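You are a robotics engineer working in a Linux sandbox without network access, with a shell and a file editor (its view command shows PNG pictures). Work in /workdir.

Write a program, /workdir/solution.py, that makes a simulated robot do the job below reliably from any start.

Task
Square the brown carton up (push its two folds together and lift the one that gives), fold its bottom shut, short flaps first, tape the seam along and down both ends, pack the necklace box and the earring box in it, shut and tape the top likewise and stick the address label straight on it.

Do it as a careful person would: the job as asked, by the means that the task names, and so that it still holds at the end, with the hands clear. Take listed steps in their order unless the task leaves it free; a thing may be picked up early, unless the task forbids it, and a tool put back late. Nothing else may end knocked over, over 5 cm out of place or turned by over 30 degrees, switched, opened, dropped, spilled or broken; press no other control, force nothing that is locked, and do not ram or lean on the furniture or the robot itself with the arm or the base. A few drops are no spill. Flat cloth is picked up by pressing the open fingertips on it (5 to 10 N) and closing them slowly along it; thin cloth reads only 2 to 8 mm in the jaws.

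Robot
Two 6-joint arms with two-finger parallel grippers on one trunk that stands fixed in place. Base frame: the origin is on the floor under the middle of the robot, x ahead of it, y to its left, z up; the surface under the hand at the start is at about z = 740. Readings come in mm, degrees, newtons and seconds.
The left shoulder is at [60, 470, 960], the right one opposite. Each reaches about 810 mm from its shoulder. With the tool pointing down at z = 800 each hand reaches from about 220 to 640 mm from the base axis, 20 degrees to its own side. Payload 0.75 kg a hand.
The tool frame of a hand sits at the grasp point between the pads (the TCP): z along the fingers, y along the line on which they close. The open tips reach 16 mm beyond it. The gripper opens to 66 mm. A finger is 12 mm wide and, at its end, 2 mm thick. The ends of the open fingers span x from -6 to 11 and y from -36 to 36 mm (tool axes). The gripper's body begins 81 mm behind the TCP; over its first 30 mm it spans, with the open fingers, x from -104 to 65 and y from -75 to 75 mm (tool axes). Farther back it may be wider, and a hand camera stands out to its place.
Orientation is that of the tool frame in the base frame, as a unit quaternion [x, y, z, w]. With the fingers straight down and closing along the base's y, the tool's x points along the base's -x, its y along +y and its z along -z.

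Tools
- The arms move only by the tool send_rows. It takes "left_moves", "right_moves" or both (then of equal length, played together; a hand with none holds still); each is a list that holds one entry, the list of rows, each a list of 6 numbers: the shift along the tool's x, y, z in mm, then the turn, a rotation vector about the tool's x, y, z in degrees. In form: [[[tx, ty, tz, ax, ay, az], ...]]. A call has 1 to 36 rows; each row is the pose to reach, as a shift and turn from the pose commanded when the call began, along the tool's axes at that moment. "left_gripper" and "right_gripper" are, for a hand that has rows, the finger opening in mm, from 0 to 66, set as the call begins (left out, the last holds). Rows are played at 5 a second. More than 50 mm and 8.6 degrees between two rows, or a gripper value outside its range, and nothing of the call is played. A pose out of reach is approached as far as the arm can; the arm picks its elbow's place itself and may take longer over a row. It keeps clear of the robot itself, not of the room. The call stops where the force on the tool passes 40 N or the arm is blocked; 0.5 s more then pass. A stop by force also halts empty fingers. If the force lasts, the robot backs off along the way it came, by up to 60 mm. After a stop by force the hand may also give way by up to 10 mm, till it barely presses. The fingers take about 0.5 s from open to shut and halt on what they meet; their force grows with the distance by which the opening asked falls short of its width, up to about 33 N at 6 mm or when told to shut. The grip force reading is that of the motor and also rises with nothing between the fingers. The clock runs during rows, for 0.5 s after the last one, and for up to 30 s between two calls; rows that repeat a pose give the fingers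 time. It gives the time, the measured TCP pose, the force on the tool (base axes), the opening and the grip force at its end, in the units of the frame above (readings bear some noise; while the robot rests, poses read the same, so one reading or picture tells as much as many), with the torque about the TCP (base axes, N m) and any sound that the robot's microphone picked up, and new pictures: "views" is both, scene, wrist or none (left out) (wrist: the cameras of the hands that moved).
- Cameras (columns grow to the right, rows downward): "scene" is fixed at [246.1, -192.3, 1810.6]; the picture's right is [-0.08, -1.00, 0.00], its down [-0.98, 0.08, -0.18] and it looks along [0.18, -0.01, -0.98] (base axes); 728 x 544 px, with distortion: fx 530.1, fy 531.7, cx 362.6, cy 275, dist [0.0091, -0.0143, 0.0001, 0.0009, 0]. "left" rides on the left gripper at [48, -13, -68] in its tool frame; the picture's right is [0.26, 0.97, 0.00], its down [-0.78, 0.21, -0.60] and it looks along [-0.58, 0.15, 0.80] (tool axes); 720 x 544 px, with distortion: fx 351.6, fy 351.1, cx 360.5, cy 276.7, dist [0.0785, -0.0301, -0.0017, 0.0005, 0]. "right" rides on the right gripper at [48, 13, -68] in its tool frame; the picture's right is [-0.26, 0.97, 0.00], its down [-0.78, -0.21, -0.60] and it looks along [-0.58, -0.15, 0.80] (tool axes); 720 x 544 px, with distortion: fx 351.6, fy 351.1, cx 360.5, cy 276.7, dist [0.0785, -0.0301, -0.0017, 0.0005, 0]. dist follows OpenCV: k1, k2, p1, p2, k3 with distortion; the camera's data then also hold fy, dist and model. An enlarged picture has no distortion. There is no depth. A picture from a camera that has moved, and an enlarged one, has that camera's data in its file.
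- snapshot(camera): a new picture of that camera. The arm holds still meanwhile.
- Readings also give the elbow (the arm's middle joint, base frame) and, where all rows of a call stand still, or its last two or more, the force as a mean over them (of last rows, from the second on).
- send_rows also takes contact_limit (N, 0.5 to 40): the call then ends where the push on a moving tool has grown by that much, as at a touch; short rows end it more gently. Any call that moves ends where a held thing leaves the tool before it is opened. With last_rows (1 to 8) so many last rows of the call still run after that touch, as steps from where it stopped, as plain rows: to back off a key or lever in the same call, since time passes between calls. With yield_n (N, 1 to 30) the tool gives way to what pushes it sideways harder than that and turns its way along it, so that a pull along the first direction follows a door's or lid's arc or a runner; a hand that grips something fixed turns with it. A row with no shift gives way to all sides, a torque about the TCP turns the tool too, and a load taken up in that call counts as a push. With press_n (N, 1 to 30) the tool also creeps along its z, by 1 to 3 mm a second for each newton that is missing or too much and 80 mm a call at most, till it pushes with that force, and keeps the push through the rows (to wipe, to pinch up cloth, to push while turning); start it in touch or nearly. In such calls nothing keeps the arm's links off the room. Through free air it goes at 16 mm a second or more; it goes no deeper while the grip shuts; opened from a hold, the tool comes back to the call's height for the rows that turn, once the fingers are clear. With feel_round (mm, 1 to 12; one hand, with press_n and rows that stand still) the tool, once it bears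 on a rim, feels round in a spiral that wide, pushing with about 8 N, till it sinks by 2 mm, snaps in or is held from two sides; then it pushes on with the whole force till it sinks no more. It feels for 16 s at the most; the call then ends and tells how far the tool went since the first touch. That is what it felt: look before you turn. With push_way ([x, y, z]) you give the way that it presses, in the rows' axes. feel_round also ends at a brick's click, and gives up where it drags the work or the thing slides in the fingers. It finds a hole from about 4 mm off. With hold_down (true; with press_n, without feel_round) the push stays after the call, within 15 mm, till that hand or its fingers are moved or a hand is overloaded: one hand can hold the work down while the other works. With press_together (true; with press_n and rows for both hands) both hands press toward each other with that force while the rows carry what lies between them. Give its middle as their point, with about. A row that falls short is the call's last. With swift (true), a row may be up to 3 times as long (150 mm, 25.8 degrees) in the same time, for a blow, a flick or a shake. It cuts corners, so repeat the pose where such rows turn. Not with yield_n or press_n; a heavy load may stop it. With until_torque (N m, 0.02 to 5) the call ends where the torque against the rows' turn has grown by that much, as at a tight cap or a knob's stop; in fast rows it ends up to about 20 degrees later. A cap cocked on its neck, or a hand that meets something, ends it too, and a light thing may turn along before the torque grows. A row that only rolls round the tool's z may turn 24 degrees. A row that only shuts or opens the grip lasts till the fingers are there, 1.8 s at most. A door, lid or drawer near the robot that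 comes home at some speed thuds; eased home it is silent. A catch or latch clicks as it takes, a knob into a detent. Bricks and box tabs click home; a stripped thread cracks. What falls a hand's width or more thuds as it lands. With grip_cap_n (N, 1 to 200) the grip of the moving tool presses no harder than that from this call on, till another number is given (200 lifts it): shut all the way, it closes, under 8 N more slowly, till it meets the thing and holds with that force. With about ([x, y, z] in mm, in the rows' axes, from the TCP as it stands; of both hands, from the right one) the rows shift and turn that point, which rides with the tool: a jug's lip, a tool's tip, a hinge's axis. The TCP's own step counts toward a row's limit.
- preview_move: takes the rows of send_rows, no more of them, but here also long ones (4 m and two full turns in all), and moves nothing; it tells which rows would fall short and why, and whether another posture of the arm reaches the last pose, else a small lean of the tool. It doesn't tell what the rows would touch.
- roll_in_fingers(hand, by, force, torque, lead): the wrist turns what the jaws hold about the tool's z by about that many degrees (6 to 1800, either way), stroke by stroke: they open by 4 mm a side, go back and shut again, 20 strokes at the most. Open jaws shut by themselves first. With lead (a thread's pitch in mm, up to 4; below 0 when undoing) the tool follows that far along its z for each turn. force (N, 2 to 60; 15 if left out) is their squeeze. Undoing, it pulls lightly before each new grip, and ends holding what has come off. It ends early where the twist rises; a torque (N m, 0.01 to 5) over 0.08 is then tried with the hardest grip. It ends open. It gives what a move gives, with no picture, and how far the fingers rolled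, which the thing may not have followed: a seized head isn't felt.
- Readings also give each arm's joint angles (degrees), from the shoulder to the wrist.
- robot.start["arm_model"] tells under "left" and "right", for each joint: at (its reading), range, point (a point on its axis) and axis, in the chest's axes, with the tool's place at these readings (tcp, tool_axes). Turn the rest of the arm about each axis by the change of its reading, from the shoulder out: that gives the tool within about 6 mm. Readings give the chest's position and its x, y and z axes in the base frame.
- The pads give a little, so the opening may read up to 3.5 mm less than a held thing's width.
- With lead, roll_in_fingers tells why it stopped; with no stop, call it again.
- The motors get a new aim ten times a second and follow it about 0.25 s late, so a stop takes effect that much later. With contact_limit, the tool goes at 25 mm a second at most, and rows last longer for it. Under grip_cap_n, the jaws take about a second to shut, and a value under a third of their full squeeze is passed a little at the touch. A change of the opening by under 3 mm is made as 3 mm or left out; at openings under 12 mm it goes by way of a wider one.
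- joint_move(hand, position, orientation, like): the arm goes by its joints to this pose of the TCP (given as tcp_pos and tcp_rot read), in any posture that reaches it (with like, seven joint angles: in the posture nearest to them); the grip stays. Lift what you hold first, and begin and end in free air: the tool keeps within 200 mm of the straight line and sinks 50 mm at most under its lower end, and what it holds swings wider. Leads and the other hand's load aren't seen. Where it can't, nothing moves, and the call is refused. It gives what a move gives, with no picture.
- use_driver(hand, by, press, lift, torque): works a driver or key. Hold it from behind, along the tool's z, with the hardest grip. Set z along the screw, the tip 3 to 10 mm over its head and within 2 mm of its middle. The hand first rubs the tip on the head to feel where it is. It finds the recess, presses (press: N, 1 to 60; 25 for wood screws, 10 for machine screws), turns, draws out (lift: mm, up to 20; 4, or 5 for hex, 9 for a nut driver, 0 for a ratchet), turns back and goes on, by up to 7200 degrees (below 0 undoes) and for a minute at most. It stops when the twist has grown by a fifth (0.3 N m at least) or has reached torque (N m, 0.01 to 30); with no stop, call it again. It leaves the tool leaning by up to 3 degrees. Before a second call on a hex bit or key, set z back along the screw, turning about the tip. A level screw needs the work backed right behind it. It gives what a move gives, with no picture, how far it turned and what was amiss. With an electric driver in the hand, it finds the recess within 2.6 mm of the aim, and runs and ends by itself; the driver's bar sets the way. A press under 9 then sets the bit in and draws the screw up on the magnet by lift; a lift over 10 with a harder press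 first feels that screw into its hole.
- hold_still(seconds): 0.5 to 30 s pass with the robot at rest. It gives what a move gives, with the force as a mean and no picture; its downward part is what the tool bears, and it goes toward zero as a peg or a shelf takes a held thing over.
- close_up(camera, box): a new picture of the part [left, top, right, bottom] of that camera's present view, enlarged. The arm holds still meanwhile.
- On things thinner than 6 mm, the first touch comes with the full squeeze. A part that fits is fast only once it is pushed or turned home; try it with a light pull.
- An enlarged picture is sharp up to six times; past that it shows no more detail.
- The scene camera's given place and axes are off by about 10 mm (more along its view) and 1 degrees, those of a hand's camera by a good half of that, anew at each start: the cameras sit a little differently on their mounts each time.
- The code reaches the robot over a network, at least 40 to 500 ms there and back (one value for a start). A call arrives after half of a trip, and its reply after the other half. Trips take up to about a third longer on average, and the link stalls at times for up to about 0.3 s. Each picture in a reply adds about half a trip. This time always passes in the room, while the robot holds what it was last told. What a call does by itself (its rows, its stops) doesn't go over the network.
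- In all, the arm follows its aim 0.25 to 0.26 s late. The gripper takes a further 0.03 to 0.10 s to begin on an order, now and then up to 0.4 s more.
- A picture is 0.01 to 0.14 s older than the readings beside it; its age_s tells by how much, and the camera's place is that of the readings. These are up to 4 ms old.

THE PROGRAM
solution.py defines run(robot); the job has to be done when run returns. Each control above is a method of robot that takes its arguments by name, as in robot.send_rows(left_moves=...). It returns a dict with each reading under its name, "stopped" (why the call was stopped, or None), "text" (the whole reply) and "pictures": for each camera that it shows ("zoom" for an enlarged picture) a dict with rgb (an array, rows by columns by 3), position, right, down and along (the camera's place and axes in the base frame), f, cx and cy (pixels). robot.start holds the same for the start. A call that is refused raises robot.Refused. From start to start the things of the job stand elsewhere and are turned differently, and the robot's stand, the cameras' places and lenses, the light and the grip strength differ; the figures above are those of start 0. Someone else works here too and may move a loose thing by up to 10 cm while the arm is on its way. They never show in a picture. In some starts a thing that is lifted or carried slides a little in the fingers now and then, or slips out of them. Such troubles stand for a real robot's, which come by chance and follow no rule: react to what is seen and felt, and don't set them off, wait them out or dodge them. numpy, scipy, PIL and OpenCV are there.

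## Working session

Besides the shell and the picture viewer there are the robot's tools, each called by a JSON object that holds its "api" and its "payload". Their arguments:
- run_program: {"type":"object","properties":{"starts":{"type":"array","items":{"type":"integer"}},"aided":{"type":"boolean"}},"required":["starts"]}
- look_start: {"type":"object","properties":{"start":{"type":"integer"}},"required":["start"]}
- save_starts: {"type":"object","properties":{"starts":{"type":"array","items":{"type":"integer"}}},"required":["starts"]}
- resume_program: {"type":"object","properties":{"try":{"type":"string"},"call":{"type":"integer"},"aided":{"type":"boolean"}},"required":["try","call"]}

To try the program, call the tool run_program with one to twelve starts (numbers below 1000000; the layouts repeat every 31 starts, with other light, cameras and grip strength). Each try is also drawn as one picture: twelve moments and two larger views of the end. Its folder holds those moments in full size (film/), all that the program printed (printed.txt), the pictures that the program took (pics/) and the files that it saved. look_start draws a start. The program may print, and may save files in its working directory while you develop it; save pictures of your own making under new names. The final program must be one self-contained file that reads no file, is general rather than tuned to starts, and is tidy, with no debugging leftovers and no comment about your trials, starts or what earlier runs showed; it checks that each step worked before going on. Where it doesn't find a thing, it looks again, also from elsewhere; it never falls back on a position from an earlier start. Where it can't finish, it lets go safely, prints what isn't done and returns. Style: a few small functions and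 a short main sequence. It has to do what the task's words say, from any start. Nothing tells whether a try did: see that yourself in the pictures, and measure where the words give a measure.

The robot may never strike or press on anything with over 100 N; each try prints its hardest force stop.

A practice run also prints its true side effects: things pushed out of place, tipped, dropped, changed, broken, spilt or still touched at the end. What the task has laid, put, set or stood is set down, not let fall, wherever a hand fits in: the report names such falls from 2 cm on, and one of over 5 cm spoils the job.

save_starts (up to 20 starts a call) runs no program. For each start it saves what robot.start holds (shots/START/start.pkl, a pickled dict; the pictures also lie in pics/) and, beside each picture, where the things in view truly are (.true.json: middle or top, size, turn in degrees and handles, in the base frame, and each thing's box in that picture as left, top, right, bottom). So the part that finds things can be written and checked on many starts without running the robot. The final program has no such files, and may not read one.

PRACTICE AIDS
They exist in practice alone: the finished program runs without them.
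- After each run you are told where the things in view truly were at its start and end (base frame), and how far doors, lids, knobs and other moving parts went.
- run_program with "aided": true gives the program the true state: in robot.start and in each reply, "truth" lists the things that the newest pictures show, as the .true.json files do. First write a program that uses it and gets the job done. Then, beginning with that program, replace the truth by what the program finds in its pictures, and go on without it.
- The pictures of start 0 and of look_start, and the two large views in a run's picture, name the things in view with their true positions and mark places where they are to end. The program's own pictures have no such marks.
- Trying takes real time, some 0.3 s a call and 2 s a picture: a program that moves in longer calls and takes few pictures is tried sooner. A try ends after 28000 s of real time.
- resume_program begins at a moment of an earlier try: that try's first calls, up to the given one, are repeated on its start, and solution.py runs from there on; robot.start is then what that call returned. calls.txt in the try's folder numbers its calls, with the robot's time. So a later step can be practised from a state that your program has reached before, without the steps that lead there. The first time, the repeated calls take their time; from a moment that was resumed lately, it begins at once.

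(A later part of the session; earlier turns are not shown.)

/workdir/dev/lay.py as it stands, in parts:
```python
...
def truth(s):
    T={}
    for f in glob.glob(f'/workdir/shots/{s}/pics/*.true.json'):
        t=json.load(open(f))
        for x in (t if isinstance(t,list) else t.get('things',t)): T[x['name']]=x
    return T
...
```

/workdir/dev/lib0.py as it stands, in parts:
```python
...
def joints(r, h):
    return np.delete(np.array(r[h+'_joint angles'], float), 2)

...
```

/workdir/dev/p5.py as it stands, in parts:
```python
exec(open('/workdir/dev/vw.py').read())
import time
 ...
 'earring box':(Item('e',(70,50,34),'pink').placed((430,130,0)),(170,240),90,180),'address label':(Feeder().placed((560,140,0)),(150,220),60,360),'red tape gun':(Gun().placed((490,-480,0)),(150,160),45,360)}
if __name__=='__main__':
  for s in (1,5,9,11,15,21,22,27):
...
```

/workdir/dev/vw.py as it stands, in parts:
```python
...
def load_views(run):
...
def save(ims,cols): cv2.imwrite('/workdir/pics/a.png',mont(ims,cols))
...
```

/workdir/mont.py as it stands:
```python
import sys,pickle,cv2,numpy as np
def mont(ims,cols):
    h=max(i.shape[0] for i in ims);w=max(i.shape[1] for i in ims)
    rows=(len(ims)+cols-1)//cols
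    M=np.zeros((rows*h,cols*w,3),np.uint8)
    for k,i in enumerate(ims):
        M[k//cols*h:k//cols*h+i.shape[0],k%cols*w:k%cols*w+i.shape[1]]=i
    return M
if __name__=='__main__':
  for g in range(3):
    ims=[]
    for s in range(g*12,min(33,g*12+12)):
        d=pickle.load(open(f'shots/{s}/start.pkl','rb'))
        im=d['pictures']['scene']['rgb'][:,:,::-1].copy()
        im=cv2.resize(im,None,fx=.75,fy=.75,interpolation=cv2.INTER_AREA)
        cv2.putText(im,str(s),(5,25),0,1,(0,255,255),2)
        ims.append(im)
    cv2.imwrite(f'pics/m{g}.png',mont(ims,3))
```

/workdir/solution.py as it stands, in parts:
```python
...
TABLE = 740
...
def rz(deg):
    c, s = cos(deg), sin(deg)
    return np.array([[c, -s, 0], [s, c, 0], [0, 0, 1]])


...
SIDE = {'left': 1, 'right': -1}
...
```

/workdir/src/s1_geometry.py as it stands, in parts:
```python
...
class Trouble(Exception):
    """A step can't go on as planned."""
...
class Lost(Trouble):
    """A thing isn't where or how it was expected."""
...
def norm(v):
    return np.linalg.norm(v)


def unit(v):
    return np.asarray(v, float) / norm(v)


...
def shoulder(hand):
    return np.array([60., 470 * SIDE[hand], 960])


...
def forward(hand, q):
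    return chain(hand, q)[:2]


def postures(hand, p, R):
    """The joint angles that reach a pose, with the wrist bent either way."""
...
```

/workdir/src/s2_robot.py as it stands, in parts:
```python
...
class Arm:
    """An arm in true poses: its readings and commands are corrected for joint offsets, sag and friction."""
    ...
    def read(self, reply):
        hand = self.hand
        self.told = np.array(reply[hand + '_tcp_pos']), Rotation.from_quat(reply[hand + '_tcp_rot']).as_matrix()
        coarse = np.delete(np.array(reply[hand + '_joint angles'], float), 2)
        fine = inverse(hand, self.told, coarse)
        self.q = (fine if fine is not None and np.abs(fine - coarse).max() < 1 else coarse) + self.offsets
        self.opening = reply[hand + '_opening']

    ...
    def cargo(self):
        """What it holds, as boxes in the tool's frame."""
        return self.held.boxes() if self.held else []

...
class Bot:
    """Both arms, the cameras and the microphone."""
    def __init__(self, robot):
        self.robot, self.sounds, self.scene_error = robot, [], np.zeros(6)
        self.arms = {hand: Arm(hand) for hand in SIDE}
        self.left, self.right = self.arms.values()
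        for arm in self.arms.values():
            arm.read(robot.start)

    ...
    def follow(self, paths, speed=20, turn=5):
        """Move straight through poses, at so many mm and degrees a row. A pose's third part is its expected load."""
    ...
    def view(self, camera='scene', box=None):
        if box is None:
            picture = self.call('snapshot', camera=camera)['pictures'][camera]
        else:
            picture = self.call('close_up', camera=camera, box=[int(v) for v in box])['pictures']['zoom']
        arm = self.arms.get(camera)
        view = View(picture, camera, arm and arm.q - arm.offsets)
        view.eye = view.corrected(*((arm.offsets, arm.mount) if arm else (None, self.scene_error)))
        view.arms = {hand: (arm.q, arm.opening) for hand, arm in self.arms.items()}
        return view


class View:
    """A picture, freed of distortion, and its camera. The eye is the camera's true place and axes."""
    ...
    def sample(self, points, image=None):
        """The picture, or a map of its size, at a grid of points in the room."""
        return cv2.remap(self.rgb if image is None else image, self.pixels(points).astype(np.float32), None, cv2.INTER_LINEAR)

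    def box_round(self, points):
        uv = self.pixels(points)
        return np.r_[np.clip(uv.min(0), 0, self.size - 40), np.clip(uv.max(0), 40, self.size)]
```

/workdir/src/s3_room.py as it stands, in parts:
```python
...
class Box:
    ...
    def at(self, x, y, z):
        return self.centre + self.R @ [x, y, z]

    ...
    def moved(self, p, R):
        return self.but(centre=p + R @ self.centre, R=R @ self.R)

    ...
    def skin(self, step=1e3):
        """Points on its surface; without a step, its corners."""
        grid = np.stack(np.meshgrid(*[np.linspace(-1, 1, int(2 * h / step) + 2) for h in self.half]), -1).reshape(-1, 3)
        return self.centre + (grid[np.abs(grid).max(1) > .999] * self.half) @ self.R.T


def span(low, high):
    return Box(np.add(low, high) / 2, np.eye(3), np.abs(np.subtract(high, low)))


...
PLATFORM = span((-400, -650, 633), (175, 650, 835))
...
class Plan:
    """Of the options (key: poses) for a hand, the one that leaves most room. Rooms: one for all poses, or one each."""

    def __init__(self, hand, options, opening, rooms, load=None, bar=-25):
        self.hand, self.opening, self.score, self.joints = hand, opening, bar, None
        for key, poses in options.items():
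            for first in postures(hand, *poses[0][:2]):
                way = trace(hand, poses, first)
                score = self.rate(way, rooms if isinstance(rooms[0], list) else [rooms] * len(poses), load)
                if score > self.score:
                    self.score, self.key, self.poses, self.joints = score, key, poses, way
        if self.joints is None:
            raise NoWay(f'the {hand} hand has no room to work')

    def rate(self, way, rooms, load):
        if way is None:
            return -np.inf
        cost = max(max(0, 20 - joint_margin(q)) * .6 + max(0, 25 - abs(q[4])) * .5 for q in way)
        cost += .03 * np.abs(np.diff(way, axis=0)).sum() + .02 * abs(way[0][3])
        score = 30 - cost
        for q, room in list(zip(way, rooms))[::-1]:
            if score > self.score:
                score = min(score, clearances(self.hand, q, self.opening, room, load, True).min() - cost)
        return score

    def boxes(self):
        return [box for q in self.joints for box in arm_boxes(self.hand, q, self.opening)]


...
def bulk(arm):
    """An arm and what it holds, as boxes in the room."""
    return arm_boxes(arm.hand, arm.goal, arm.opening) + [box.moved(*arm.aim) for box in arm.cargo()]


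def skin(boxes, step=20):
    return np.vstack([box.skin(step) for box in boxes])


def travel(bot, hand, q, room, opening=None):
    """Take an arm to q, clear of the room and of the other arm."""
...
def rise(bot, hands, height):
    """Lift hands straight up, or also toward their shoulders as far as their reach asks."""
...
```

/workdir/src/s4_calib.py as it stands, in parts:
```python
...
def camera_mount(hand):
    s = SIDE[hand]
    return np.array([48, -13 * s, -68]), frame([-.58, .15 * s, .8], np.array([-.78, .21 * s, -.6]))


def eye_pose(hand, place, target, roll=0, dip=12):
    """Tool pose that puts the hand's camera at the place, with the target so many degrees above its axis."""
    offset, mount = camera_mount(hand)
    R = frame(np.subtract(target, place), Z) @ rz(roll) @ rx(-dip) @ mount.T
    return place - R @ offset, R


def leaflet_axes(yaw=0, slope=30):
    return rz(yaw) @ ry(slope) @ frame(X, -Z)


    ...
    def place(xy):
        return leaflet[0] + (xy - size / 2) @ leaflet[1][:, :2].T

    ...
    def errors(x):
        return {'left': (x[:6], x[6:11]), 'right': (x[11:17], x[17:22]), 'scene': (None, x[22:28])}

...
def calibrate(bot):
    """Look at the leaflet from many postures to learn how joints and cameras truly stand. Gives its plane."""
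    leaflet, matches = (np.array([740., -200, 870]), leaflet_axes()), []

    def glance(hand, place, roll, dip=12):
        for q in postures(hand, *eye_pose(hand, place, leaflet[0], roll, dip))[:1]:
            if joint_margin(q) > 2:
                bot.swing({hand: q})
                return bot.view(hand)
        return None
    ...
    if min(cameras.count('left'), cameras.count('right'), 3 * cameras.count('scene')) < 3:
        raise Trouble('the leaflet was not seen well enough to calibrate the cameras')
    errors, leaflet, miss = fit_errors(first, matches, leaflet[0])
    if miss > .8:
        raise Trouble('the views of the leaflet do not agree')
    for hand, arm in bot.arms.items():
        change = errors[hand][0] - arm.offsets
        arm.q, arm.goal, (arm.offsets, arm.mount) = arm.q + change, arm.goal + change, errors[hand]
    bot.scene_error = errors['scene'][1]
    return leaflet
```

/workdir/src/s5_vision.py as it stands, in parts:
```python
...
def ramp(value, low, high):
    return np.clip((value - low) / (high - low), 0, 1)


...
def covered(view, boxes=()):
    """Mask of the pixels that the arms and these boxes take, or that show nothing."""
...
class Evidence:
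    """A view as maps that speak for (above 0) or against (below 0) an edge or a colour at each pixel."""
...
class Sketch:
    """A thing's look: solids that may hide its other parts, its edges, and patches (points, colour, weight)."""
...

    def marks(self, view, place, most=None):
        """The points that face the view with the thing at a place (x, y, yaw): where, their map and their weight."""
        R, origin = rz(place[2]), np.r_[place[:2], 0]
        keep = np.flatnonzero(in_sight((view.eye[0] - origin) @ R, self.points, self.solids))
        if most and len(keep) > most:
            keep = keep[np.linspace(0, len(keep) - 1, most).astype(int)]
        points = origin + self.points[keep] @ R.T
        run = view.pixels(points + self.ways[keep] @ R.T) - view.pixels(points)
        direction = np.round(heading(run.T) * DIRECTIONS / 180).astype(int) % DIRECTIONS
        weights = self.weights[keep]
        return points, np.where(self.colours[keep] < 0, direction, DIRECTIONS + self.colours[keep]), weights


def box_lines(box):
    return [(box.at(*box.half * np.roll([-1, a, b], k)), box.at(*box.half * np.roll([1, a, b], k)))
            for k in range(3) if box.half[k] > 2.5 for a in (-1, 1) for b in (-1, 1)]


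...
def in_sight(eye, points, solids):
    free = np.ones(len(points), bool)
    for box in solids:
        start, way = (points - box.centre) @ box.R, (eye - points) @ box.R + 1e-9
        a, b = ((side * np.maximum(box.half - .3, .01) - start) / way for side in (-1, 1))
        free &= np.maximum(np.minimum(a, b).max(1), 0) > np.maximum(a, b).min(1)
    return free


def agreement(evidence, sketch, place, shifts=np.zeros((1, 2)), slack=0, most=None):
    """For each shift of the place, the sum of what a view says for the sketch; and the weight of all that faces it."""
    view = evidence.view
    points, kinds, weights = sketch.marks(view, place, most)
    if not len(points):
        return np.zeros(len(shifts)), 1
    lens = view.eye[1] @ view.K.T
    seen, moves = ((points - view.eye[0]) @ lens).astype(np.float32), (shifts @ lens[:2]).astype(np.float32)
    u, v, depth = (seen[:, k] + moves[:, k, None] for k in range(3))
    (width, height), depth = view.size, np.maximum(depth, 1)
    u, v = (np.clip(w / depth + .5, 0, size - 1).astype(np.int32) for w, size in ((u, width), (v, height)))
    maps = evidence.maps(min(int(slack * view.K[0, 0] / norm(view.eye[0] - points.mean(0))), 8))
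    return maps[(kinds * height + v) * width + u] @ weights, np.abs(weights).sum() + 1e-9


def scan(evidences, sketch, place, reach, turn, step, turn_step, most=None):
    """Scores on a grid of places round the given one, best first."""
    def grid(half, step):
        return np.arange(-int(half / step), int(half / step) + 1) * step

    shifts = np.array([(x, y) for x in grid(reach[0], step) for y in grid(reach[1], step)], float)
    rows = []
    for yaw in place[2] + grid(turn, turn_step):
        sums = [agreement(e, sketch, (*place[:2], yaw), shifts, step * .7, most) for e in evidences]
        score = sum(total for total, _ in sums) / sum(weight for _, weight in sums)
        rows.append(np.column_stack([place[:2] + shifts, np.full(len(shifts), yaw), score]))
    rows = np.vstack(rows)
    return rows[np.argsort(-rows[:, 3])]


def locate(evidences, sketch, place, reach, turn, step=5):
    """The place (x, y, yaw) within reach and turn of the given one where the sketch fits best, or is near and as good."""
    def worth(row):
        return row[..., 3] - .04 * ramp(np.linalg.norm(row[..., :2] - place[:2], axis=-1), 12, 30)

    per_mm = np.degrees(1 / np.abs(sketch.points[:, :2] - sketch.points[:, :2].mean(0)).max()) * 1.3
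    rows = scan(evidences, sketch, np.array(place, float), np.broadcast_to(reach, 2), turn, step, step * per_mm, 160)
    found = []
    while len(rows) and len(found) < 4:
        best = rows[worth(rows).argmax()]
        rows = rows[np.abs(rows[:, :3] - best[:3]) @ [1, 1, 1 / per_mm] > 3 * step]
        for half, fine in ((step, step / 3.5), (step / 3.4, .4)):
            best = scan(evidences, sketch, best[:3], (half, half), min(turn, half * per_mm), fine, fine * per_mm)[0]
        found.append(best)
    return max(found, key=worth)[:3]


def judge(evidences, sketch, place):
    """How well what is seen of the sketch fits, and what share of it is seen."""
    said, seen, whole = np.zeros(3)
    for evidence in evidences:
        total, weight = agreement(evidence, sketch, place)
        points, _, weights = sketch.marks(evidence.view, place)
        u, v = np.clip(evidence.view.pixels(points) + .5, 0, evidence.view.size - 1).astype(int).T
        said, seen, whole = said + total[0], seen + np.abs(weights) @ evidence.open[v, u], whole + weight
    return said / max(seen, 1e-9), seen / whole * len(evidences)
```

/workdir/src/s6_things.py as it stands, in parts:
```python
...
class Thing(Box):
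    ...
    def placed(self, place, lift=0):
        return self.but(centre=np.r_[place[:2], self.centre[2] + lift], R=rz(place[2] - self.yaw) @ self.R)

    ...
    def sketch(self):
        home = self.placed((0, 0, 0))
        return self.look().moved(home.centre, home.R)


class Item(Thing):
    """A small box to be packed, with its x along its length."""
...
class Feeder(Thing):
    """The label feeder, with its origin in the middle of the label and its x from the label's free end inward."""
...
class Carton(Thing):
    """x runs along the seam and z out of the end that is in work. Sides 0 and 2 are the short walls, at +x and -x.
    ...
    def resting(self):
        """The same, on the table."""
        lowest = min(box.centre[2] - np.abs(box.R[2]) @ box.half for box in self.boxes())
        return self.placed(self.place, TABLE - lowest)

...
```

View /workdir/pics/a.png

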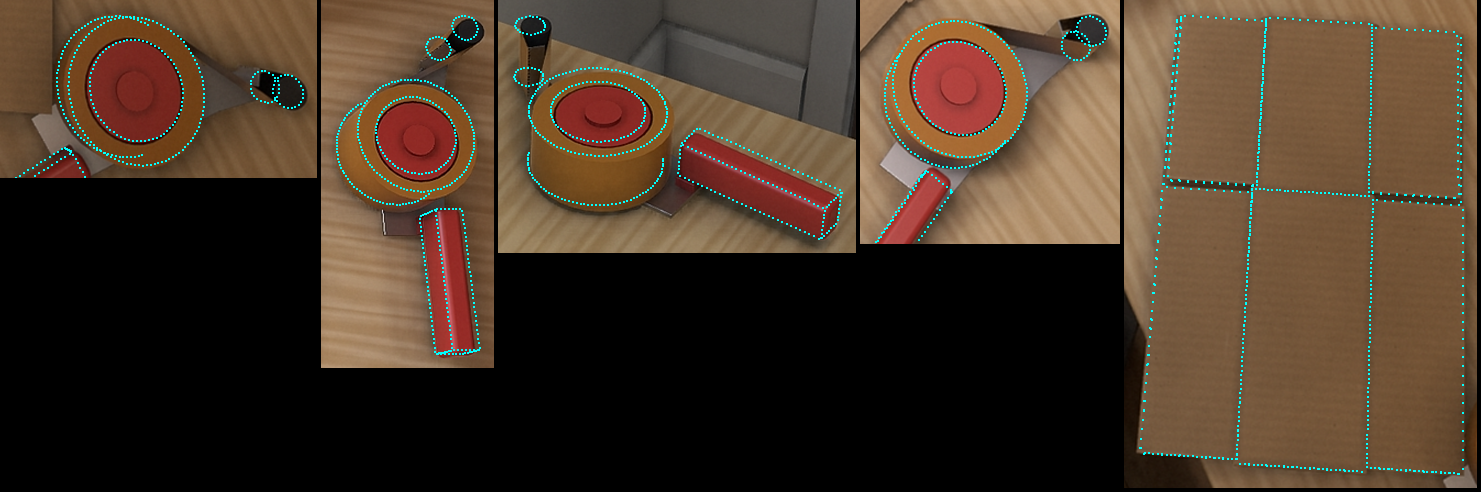

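```bash
cd /workdir; python3 - <<'E'
def sub(f,a,b):
    s=open(f).read(); assert a in s,(f,a); open(f,'w').write(s.replace(a,b,1))
v='/workdir/src/s5_vision.py'
sub(v,'''    def marks(self, view, place, most=None):''','''    def marks(self, view, place, most=9999):''')
sub(v,'''        keep = np.flatnonzero(in_sight((view.eye[0] - origin) @ R, self.points, self.solids))
        if most and len(keep) > most:
            keep = keep[np.linspace(0, len(keep) - 1, most).astype(int)]
''','''        keep = np.linspace(0, len(self.points) - 1, min(most, len(self.points))).astype(int)
        keep = keep[in_sight((view.eye[0] - origin) @ R, self.points[keep], self.solids)]
''')
sub(v,'slack=0, most=None):','slack=0, most=9999):')
sub(v,'turn_step, most=None):','turn_step, most=9999):')
sub(v,'step * per_mm, 160)','step * per_mm, 360)')
sub(v,'''    free = np.ones(len(points), bool)
    for box in solids:
        start, way = (points - box.centre) @ box.R, (eye - points) @ box.R + 1e-9
        a, b = ((side * np.maximum(box.half - .3, .01) - start) / way for side in (-1, 1))
        free &= np.maximum(np.minimum(a, b).max(1), 0) > np.maximum(a, b).min(1)
    return free
''','''    free = np.ones(len(points), bool)
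    for box in solids:
        start = box.R.T @ (points - box.centre).T
        way = (box.R.T @ (eye - box.centre))[:, None] - start + 1e-9
        middle, half = -start / way, np.abs(np.maximum(box.half - .3, .01)[:, None] / way)
        free &= np.maximum((middle - half).max(0), 0) > (middle + half).min(0)
    return free
''')
sub(v,'''    rows = []
    for yaw in place[2] + grid(turn, turn_step):
        sums = [agreement(e, sketch, (*place[:2], yaw), shifts, step * .7, most) for e in evidences]
        score = sum(total for total, _ in sums) / sum(weight for _, weight in sums)
        rows.append(np.column_stack([place[:2] + shifts, np.full(len(shifts), yaw), score]))
''','''    rows = []
    for yaw in place[2] + grid(turn, turn_step):
        sums = [agreement(e, sketch, (*place[:2], yaw), shifts, step * .7, most) for e in evidences]
        score = sum(total for total, _ in sums) / sum(weight for _, weight in sums)
        rows.append(np.column_stack([place[:2] + shifts, np.full(len(shifts), yaw), score]))
''')
sub(v,'seen / whole * len(evidences)','seen / whole * len(evidences)')
m='/workdir/src/s3_room.py'
sub(m,'''    """Of the options (key: poses) for a hand, the one that leaves most room. Rooms: one for all poses, or one each."""

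    def __init__(self, hand, options, opening, rooms, load=None, bar=-25):''','''    """Of the options (key: poses) for a hand, the one that leaves most room. Rooms: one for all poses, or one each."""

    def __init__(self, hand, options, opening, rooms, load=None, bar=-25, cost=lambda *key: 0):''')
sub(m,"else [rooms] * len(poses), load)","else [rooms] * len(poses), load, cost(*key))")
sub(m,"def rate(self, way, rooms, load):","def rate(self, way, rooms, load, cost):")
sub(m,"        cost = max(max(0, 20","        cost += max(max(0, 20")
r='/workdir/src/s2_robot.py'
sub(r,"self.robot, self.sounds, self.scene_error = robot, [], np.zeros(6)","self.robot, self.sounds, self.scene_error, self.whole_views = robot, [], np.zeros(6), {}")
sub(r,'''for hand, arm in self.arms.items()}
        return view
''','''for hand, arm in self.arms.items()}
        if box is None:
            self.whole_views[camera] = view
        return view
''')
c='/workdir/src/s4_calib.py'
sub(c,"Gives its plane.","Gives its bulk.")
sub(c,'''    bot.scene_error = errors['scene'][1]
    return leaflet
''','''    bot.scene_error = errors['scene'][1]
    point, axes = leaflet
    return Box(point + axes[:, 1] * (TABLE + 133 - point[2]) / axes[2, 1], axes, (500, 305, 10))
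''')
E
cat > src/s7_senses.py <<'E'
# ---------------------------------------------------------------- knowing where things are

WATCH = {hand: postures(hand, *eye_pose(hand, np.array([230, 380 * s - 20, 1150]), (440, 0 if s > 0 else -130, 780), 0, 10))[0]
         for hand, s in SIDE.items()}
ITEMS = [Item('necklace box', (120, 50, 30), 'teal'), Item('earring box', (70, 50, 34), 'pink')]
SURROUNDINGS = [PLATFORM, span((175, -900, 640), (1100, 1100, TABLE)), span((745, -900, TABLE), (1100, 1100, 860))]


def table_edges(views):
    """x of the wooden table's front edge and y of its left edge: where colour changes most all along a line."""
    def step(ahead, along, point):
        grid = np.array([[point(a, b) for b in along] for a in ahead], float)
        changes = []
        for view in views:
            colour = np.log(view.sample(grid) + 15.)
            colour[view.sample(grid, (~covered(view)).astype(np.uint8)) == 0] = np.nan
            changes.append(colour[4:] - colour[:-4])
        changes = np.ma.masked_invalid(np.concatenate(changes, 1))
        change = np.ma.median(changes, 1).filled(0) * ramp(changes.count(1), 0, 25)
        return ahead[2 + (change @ [2, 0, -1]).argmax()]

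    front = step(np.arange(196, 420, 3), range(-450, 150, 8), lambda x, y: (x, y, TABLE))
    return front, step(np.arange(520, 130, -3), range(front + 20, 800, 6), lambda y, x: (x, y, TABLE))


class Job:
    """The robot and what it knows of the things round it."""

    def __init__(self, robot):
        self.bot, self.things, self.fixed = Bot(robot), {}, list(SURROUNDINGS)

    @property
    def carton(self):
        return self.things['carton']

    def room(self, *without):
        return self.fixed + [box for name, thing in self.things.items() if name not in without for box in thing.boxes()]

    def withdraw(self, hands=SIDE):
        """Take those of the hands that are free to where they watch the work."""
        for arm in map(self.bot.arms.get, hands):
            if not arm.busy and not arm.held and np.abs(arm.goal - WATCH[arm.hand]).max() > 2:
                travel(self.bot, arm.hand, WATCH[arm.hand], self.room())

    def evidence(self, views, thing):
        top = skin(thing.boxes(), 1e3)[:, 2].max()
        hiding = [box for name, near in self.things.items() for box in near.boxes()
                  if name != thing.name and box.centre[2] > top]
        hiding += [box.moved(*arm.pose) for arm in self.bot.arms.values() for box in arm.cargo() if arm.held.name != thing.name]
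        return [Evidence(view, hiding) for view in views]

    def look_at(self, thing):
        """Evidence from enlarged pictures of all cameras that have the thing in view."""
        corners, views = skin(thing.boxes(), 1e3), []
        margin = max(30, 125 - thing.half[0])
        region = np.vstack([corners + [x, y, 0] for x in (-margin, margin) for y in (-margin, margin)])
        for camera, view in self.bot.whole_views.items():
            if camera in SIDE:
                (p, R), (offset, mount), view = self.bot.arms[camera].pose, camera_mount(camera), copy.copy(view)
                view.eye = p + R @ offset, R @ mount
            pixels = view.pixels(skin(thing.boxes(), 30))
            if ((pixels > 0) & (pixels < view.size)).all(1).mean() > .2:
                views.append(self.bot.view(camera, view.box_round(region)))
        return self.evidence(views, thing)

    def measure(self, *guesses):
        """Look for a thing round its guessed places and shapes, and keep the one that fits best."""
        for _ in range(3):
            evidences = self.look_at(guesses[0])
            thing = best_fit(evidences, guesses, 110, 35)
            if norm(thing.place[:2] - guesses[0].place[:2]) < 30:
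                break
            guesses = [thing]
        quality, seen = judge(evidences, thing.sketch(), thing.place)
        if quality < thing.least_fit or seen < .4:
            raise Lost(f'the {thing.name} is not seen')
        self.things[thing.name] = thing
        return thing

    def peer(self, hand, target):
        """A picture from a hand that is held over the target, or as near as it gets."""
        home = unit((shoulder(hand) - target) * [1, 1, 0])
        options = {(back, roll): [eye_pose(hand, np.r_[(target + home * back)[:2], 1150], target, roll)]
                   for back in range(60, 400, 60) for roll in range(-150, 181, 30)}
        travel(self.bot, hand, Plan(hand, options, 66, self.room(), cost=lambda back, _: back / 12).joints[0], self.room())
        return self.bot.view(hand)

    def search(self, *guesses, reach=200, turn=180):
        """Look for a thing all over the table; failing that, with each free hand from nearer by."""
        self.withdraw()
        views = [self.bot.view(camera) for camera in ('scene', *SIDE)]
        free = sorted((hand for hand, arm in self.bot.arms.items() if not arm.busy and not arm.held),
                      key=lambda hand: norm(shoulder(hand) - guesses[0].centre))
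        for hand in [None] + free:
            if hand:
                self.withdraw()
                views += [self.peer(hand, guesses[0].centre), self.bot.view()]
            try:
                return self.measure(best_fit(self.evidence(views, guesses[0]), guesses, reach, turn))
            except Lost:
                pass
        raise Lost(f'the {guesses[0].name} was not found')

    def survey(self):
        self.withdraw()
        self.front, self.left_edge = table_edges([self.bot.view(camera) for camera in ('scene', *SIDE)])
        self.fixed.append(span((175, self.left_edge + 50, TABLE), (1100, 1100, 830)))
        self.search(Feeder().placed((570, self.left_edge - 170, 0)), turn=75)
        self.gun_home = self.search(Gun().placed((490, -480, 0)), turn=60)
        for item in ITEMS:
            self.search(item.placed((self.front + 160, self.left_edge - 170, 0)), turn=90)
        self.search(Carton().resting().placed((470, -200, -90)))


def best_fit(evidences, guesses, reach, turn):
    return max((fit(evidences, guess, reach, turn) for guess in guesses), key=lambda thing: score(evidences, thing))


def engage(job, name, planner):
    """Take hands to the starts of their plans for a thing and look again. Gives the thing and the plans, fitted to it."""
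    for _ in range(3):
        before = job.things[name]
        plans = planner(before)
        job.withdraw([hand for hand in SIDE if all(plan.hand != hand for plan in plans)])
        for plan in plans:
            travel(job.bot, plan.hand, plan.joints[0], job.room(), plan.opening)
        now = job.measure(before)
        if norm(now.place[:2] - before.place[:2]) < 12 and abs(now.yaw - before.yaw) < 4:
            turn = rz(now.yaw - before.yaw)
            for plan in plans:
                plan.poses = [(now.centre + turn @ (p - before.centre), turn @ R, *load) for p, R, *load in plan.poses]
            return now, *plans
    raise Trouble(f'the {name} does not keep still')


def together(job, plans, part, **pace):
    job.bot.follow({plan.hand: plan.poses[part] for plan in plans}, **pace)


def leave(job, hands, *expected, height=70):
    """Take the hands away and see what has become of the thing."""
    rise(job.bot, hands, height)
    job.things[expected[0].name] = expected[0]
    job.withdraw()
    return job.measure(*expected)


E
cat > dev/p7.py <<'E'
exec(open('/workdir/dev/vw.py').read())
print(WATCH,[forward(h,q)[0] for h,q in WATCH.items()])
ims=[]
def start_views(s):
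    d=pickle.load(open(f'/workdir/shots/{s}/start.pkl','rb')); arms={h:Arm(h) for h in SIDE}; out=[]
    for a in arms.values(): a.read(d)
    for cam in ('scene','left','right'):
        v=View(d['pictures'][cam],cam,None); v.arms={h:(a.q,a.opening) for h,a in arms.items()}; out.append(v)
    return out
if __name__=='__main__':
  for s in range(31):
    V=start_views(s); f,l=table_edges(V[:1]); print(s,f,l,end=' | ')
    v=V[0]; g=np.array([[(x,y,TABLE) for y in range(600,-700,-5)] for x in range(900,150,-5)],float); im=v.sample(g)[...,::-1].copy()
    cv2.polylines(im,[np.array([[(600-l)//5,0],[(600-l)//5,(900-f)//5],[260,(900-f)//5]])],0,(255,255,0)); cv2.putText(im,str(s),(3,14),0,.5,(0,255,255),2); ims.append(im)
  save(ims,6)
E
python3 dev/p7.py
```

```text
{'left': array([ 32.7, -29.7, 111.9,   9.6,  78.4, -42.2]), 'right': array([ 24.2, -30.9, 112.8,   7.2,  83.9, -42.6])} [array([ 266.4,  298.7, 1105.1]), array([ 271.3, -347.9, 1098.3])]
0 250 241 | 1 226 274 | 2 247 322 | 3 244 277 | 4 226 280 | 5 244 292 | 6 223 319 | 7 388 364 | 8 235 286 | 9 280 247 | 10 244 352 | 11 202 352 | 12 298 298 | 13 250 277 | 14 247 310 | 15 202 292 | 16 280 328 | 17 223 289 | 18 226 319 | 19 220 301 | 20 319 253 | 21 292 211 | 22 241 397 | 23 289 253 | 24 253 352 | 25 220 325 | 26 292 256 | 27 244 439 | 28 223 286 | 29 289 379 | 30 235 295 | 
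```

View /workdir/pics/a.png

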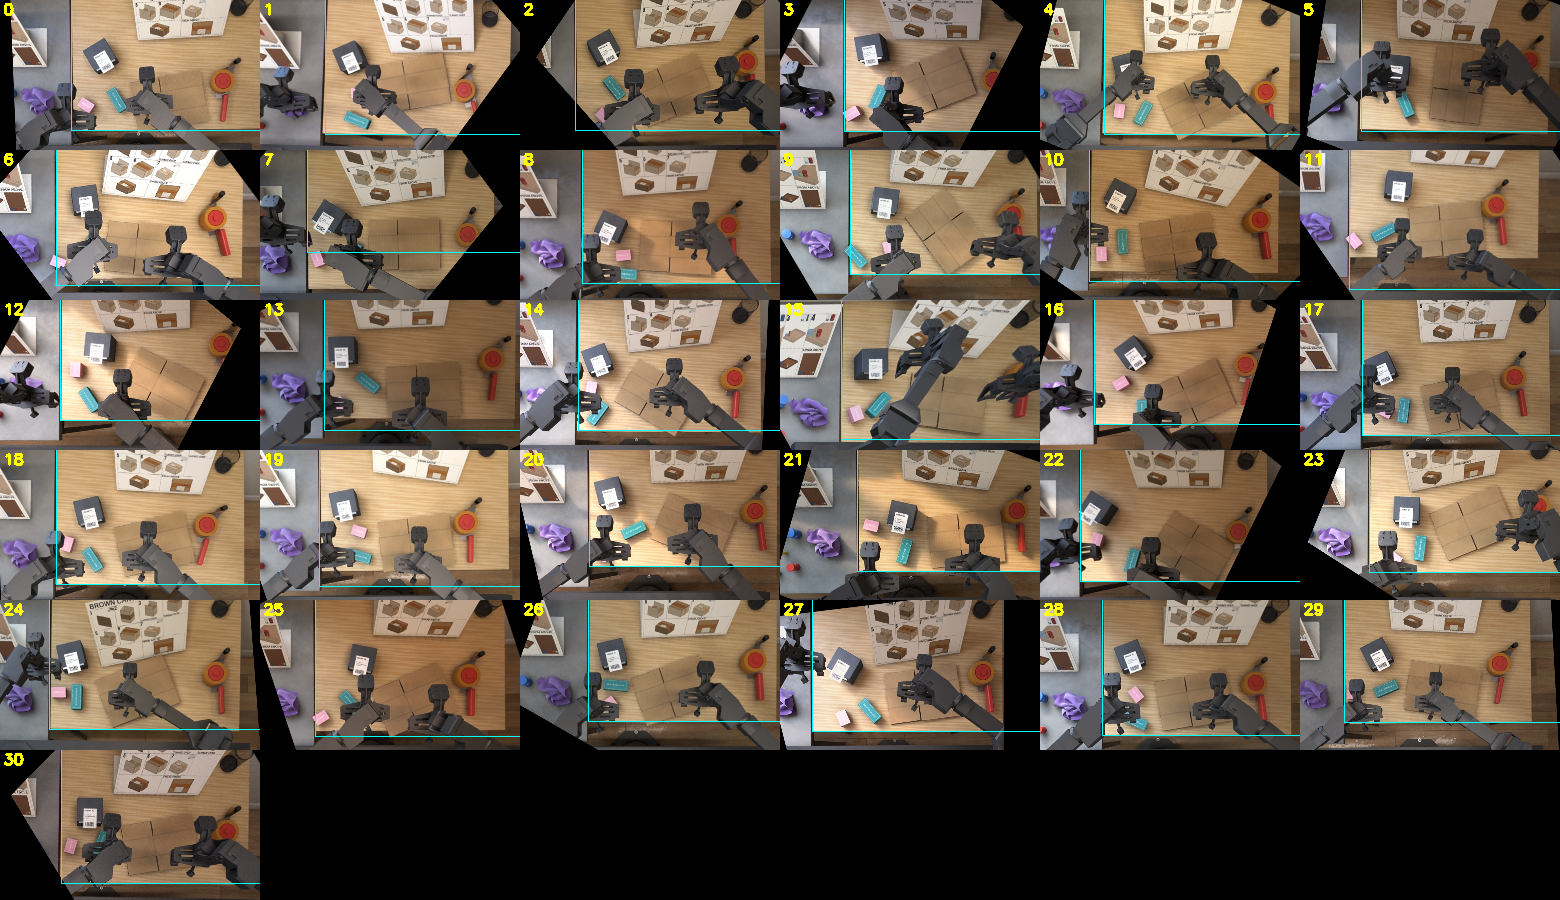

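```bash
cd /workdir; python3 - <<'E'
f='/workdir/src/s7_senses.py'; s=open(f).read()
s=s.replace('''        change = np.ma.median(changes, 1).filled(0) * ramp(changes.count(1), 0, 25)
        return ahead[2 + (change @ [2, 0, -1]).argmax()]
''','''        change = np.ma.median(changes, 1).filled(0) @ [2, 0, -1] * ramp(changes.count(1).min(1), 0, 25)
        return ahead[np.flatnonzero(change >= change.max() * .45)[-1]]
''').replace('''where colour changes most all along a line."""''','''the last lines along which it gets much brighter."""''')
open(f,'w').write(s)
E
cat > dev/p8.py <<'E'
exec(open('/workdir/dev/p7.py').read().split("if __name__")[0])
sys.path.insert(0,'/workdir/dev')
from lay import truth
for s in (1,5,9,11,15,21,22,27):
    V=[v for v in load_views(f'087_start{s}') if v.tag=='survey']; print(s,table_edges([V[0]]),table_edges([V[0],V[4],V[5]]),end=' | ')
print()
L={}
for s in range(31):
    V=start_views(s); T=truth(s); f,l=table_edges(V[:1]); E=[Evidence(V[0])]
    g=fit(E,Gun().placed((490,-480,0)),150,40)
    lf=Box((0,0,873),leaflet_axes(),(420,301,1)); sk=Sketch([],box_lines(lf),[(np.array([lf.at(x,y,0) for x in (-200,200) for y in range(-140,141,20)]+[lf.at(x,143,0) for x in range(-200,201,20)]),'white',.3)],8)
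    p=locate(E,sk,np.array([770,-170,0]),(110,150),20,6)
    P=lambda n:np.r_[T[n]['centre'][:2],T[n]['yaw']]
    c=P('brown carton'); c[:2]+=rz(c[2])[:2,0]*75
    L[s]=dict(front=f,left=l,gun=g.place,leaflet=p,carton=c,necklace=P('necklace box')+[0,0,90],earring=P('earring box')+[0,0,90],feeder=P('address label')+[0,0,90])
    print(s,f,l,g.place.round(),'%.2f'%score(E,g),p.round(),'%.2f'%judge(E,sk,p)[0],T.get('red tape gun',{}).get('centre',''),T.get('carton leaflet',{}).get('centre',''))
pickle.dump(L,open('/workdir/dev/layouts.pkl','wb'))
E
python3 dev/p8.py
```

```text
{'left': array([ 32.7, -29.7, 111.9,   9.6,  78.4, -42.2]), 'right': array([ 24.2, -30.9, 112.8,   7.2,  83.9, -42.6])} [array([ 266.4,  298.7, 1105.1]), array([ 271.3, -347.9, 1098.3])]
1 (np.int64(244), np.int64(310)) (np.int64(247), np.int64(310)) | 5 (np.int64(244), np.int64(301)) (np.int64(244), np.int64(304)) | 9 (np.int64(298), np.int64(256)) (np.int64(295), np.int64(256)) | 11 (np.int64(334), np.int64(355)) (np.int64(334), np.int64(355)) | 15 (np.int64(199), np.int64(352)) (np.int64(199), np.int64(349)) | 21 (np.int64(298), np.int64(202)) (np.int64(298), np.int64(202)) | 22 (np.int64(244), np.int64(403)) (np.int64(244), np.int64(403)) | 27 (np.int64(247), np.int64(400)) (np.int64(247), np.int64(400)) | 
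0 250 244 [ 446. -502.   -5.] 0.63 [ 787. -293.    3.] 0.78  
1 226 280 [ 404. -440.   17.] 0.54 [ 716. -259.    1.] 0.76 [435.0, -432.0, 769.0] 
2 244 322 [ 495. -481.  -14.] 0.00 [ 755. -182.    4.] 0.72  
3 241 277 [ 464. -484.   28.] 0.29 [ 779. -184.   -1.] 0.42  
4 223 283 [ 484. -487.   39.] -0.01 [ 721. -127.    3.] 0.87  [764.0, -111.0, 873.0]
5 244 295 [ 485. -480.  -26.] 0.00 [ 770. -102.   -5.] 0.53  
6 256 319 [ 510. -457.   14.] 0.49 [ 736. -123.   -6.] 0.86  
7 385 364 [ 430. -446.   16.] 0.44 [ 718. -106.    7.] 0.72  
8 235 289 [ 486. -490.   16.] 0.01 [ 764. -120.    4.] 0.85 [486.0, -464.0, 769.0] [792.0, -149.0, 873.0]
9 280 250 [ 497. -488.  -17.] 0.00 [ 803. -158.   -4.] 0.86  
10 244 163 [ 501. -473.    9.] 0.64 [ 738. -141.  -14.] 0.93  
11 373 355 [ 573. -363.    6.] 0.68 [ 876. -156.   -3.] 0.40  
12 406 295 [ 623. -498.   -6.] 0.39 [ 825. -127.    3.] 0.56  
13 307 280 [ 553. -541.   -7.] 0.71 [ 839. -108.    2.] 0.52  
14 244 313 [ 455. -449.   -5.] 0.24 [ 730. -130.    6.] 0.52  
15 337 292 [ 453. -517.   11.] 0.08 [ 720. -189.   -6.] 0.64  
16 280 328 [ 526. -423.  -10.] 0.59 [ 822. -147.    5.] 0.93  
17 406 292 [ 464. -465.   11.] 0.65 [ 773. -207.    3.] 0.95 [483.0, -457.0, 769.0] 
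18 226 322 [ 476. -412.  -15.] 0.59 [ 765. -197.   -3.] 0.97  
19 295 301 [ 489. -422.    1.] 0.65 [ 836. -184.   -8.] 0.85 [484.0, -421.0, 769.0] 
20 316 256 [ 544. -563.    9.] 0.68 [ 818. -263.    2.] 0.86  
21 292 211 [ 546. -567.    4.] 0.63 [ 803. -229.   -8.] 0.62  
22 370 397 [ 445. -390.    2.] 0.45 [788. -94.  -0.] 0.69  
23 289 253 [ 485. -471.   34.] 0.01 [ 810. -149.   12.] 0.63 [569.0, -560.0, 769.0] 
24 253 352 [ 479. -472.    4.] 0.66 [ 687. -105.   11.] 0.55  
25 229 325 [ 474. -415.   -2.] 0.49 [ 797. -171.   -1.] 0.58  
26 292 259 [ 546. -553.    3.] 0.52 [ 796. -213.    2.] 0.82  
27 244 439 [ 485. -403.    6.] 0.30 [676. -74.   7.] 0.63  [697.0, -99.0, 873.0]
28 226 286 [ 438. -463.    8.] 0.17 [ 752. -224.   -0.] 0.88 [457.0, -449.0, 769.0] 
29 286 379 [ 529. -385.  -10.] 0.64 [819. -68.  -3.] 0.85  
30 235 298 [ 490. -478.   39.] 0.00 [ 754. -176.   -1.] 0.79  
```

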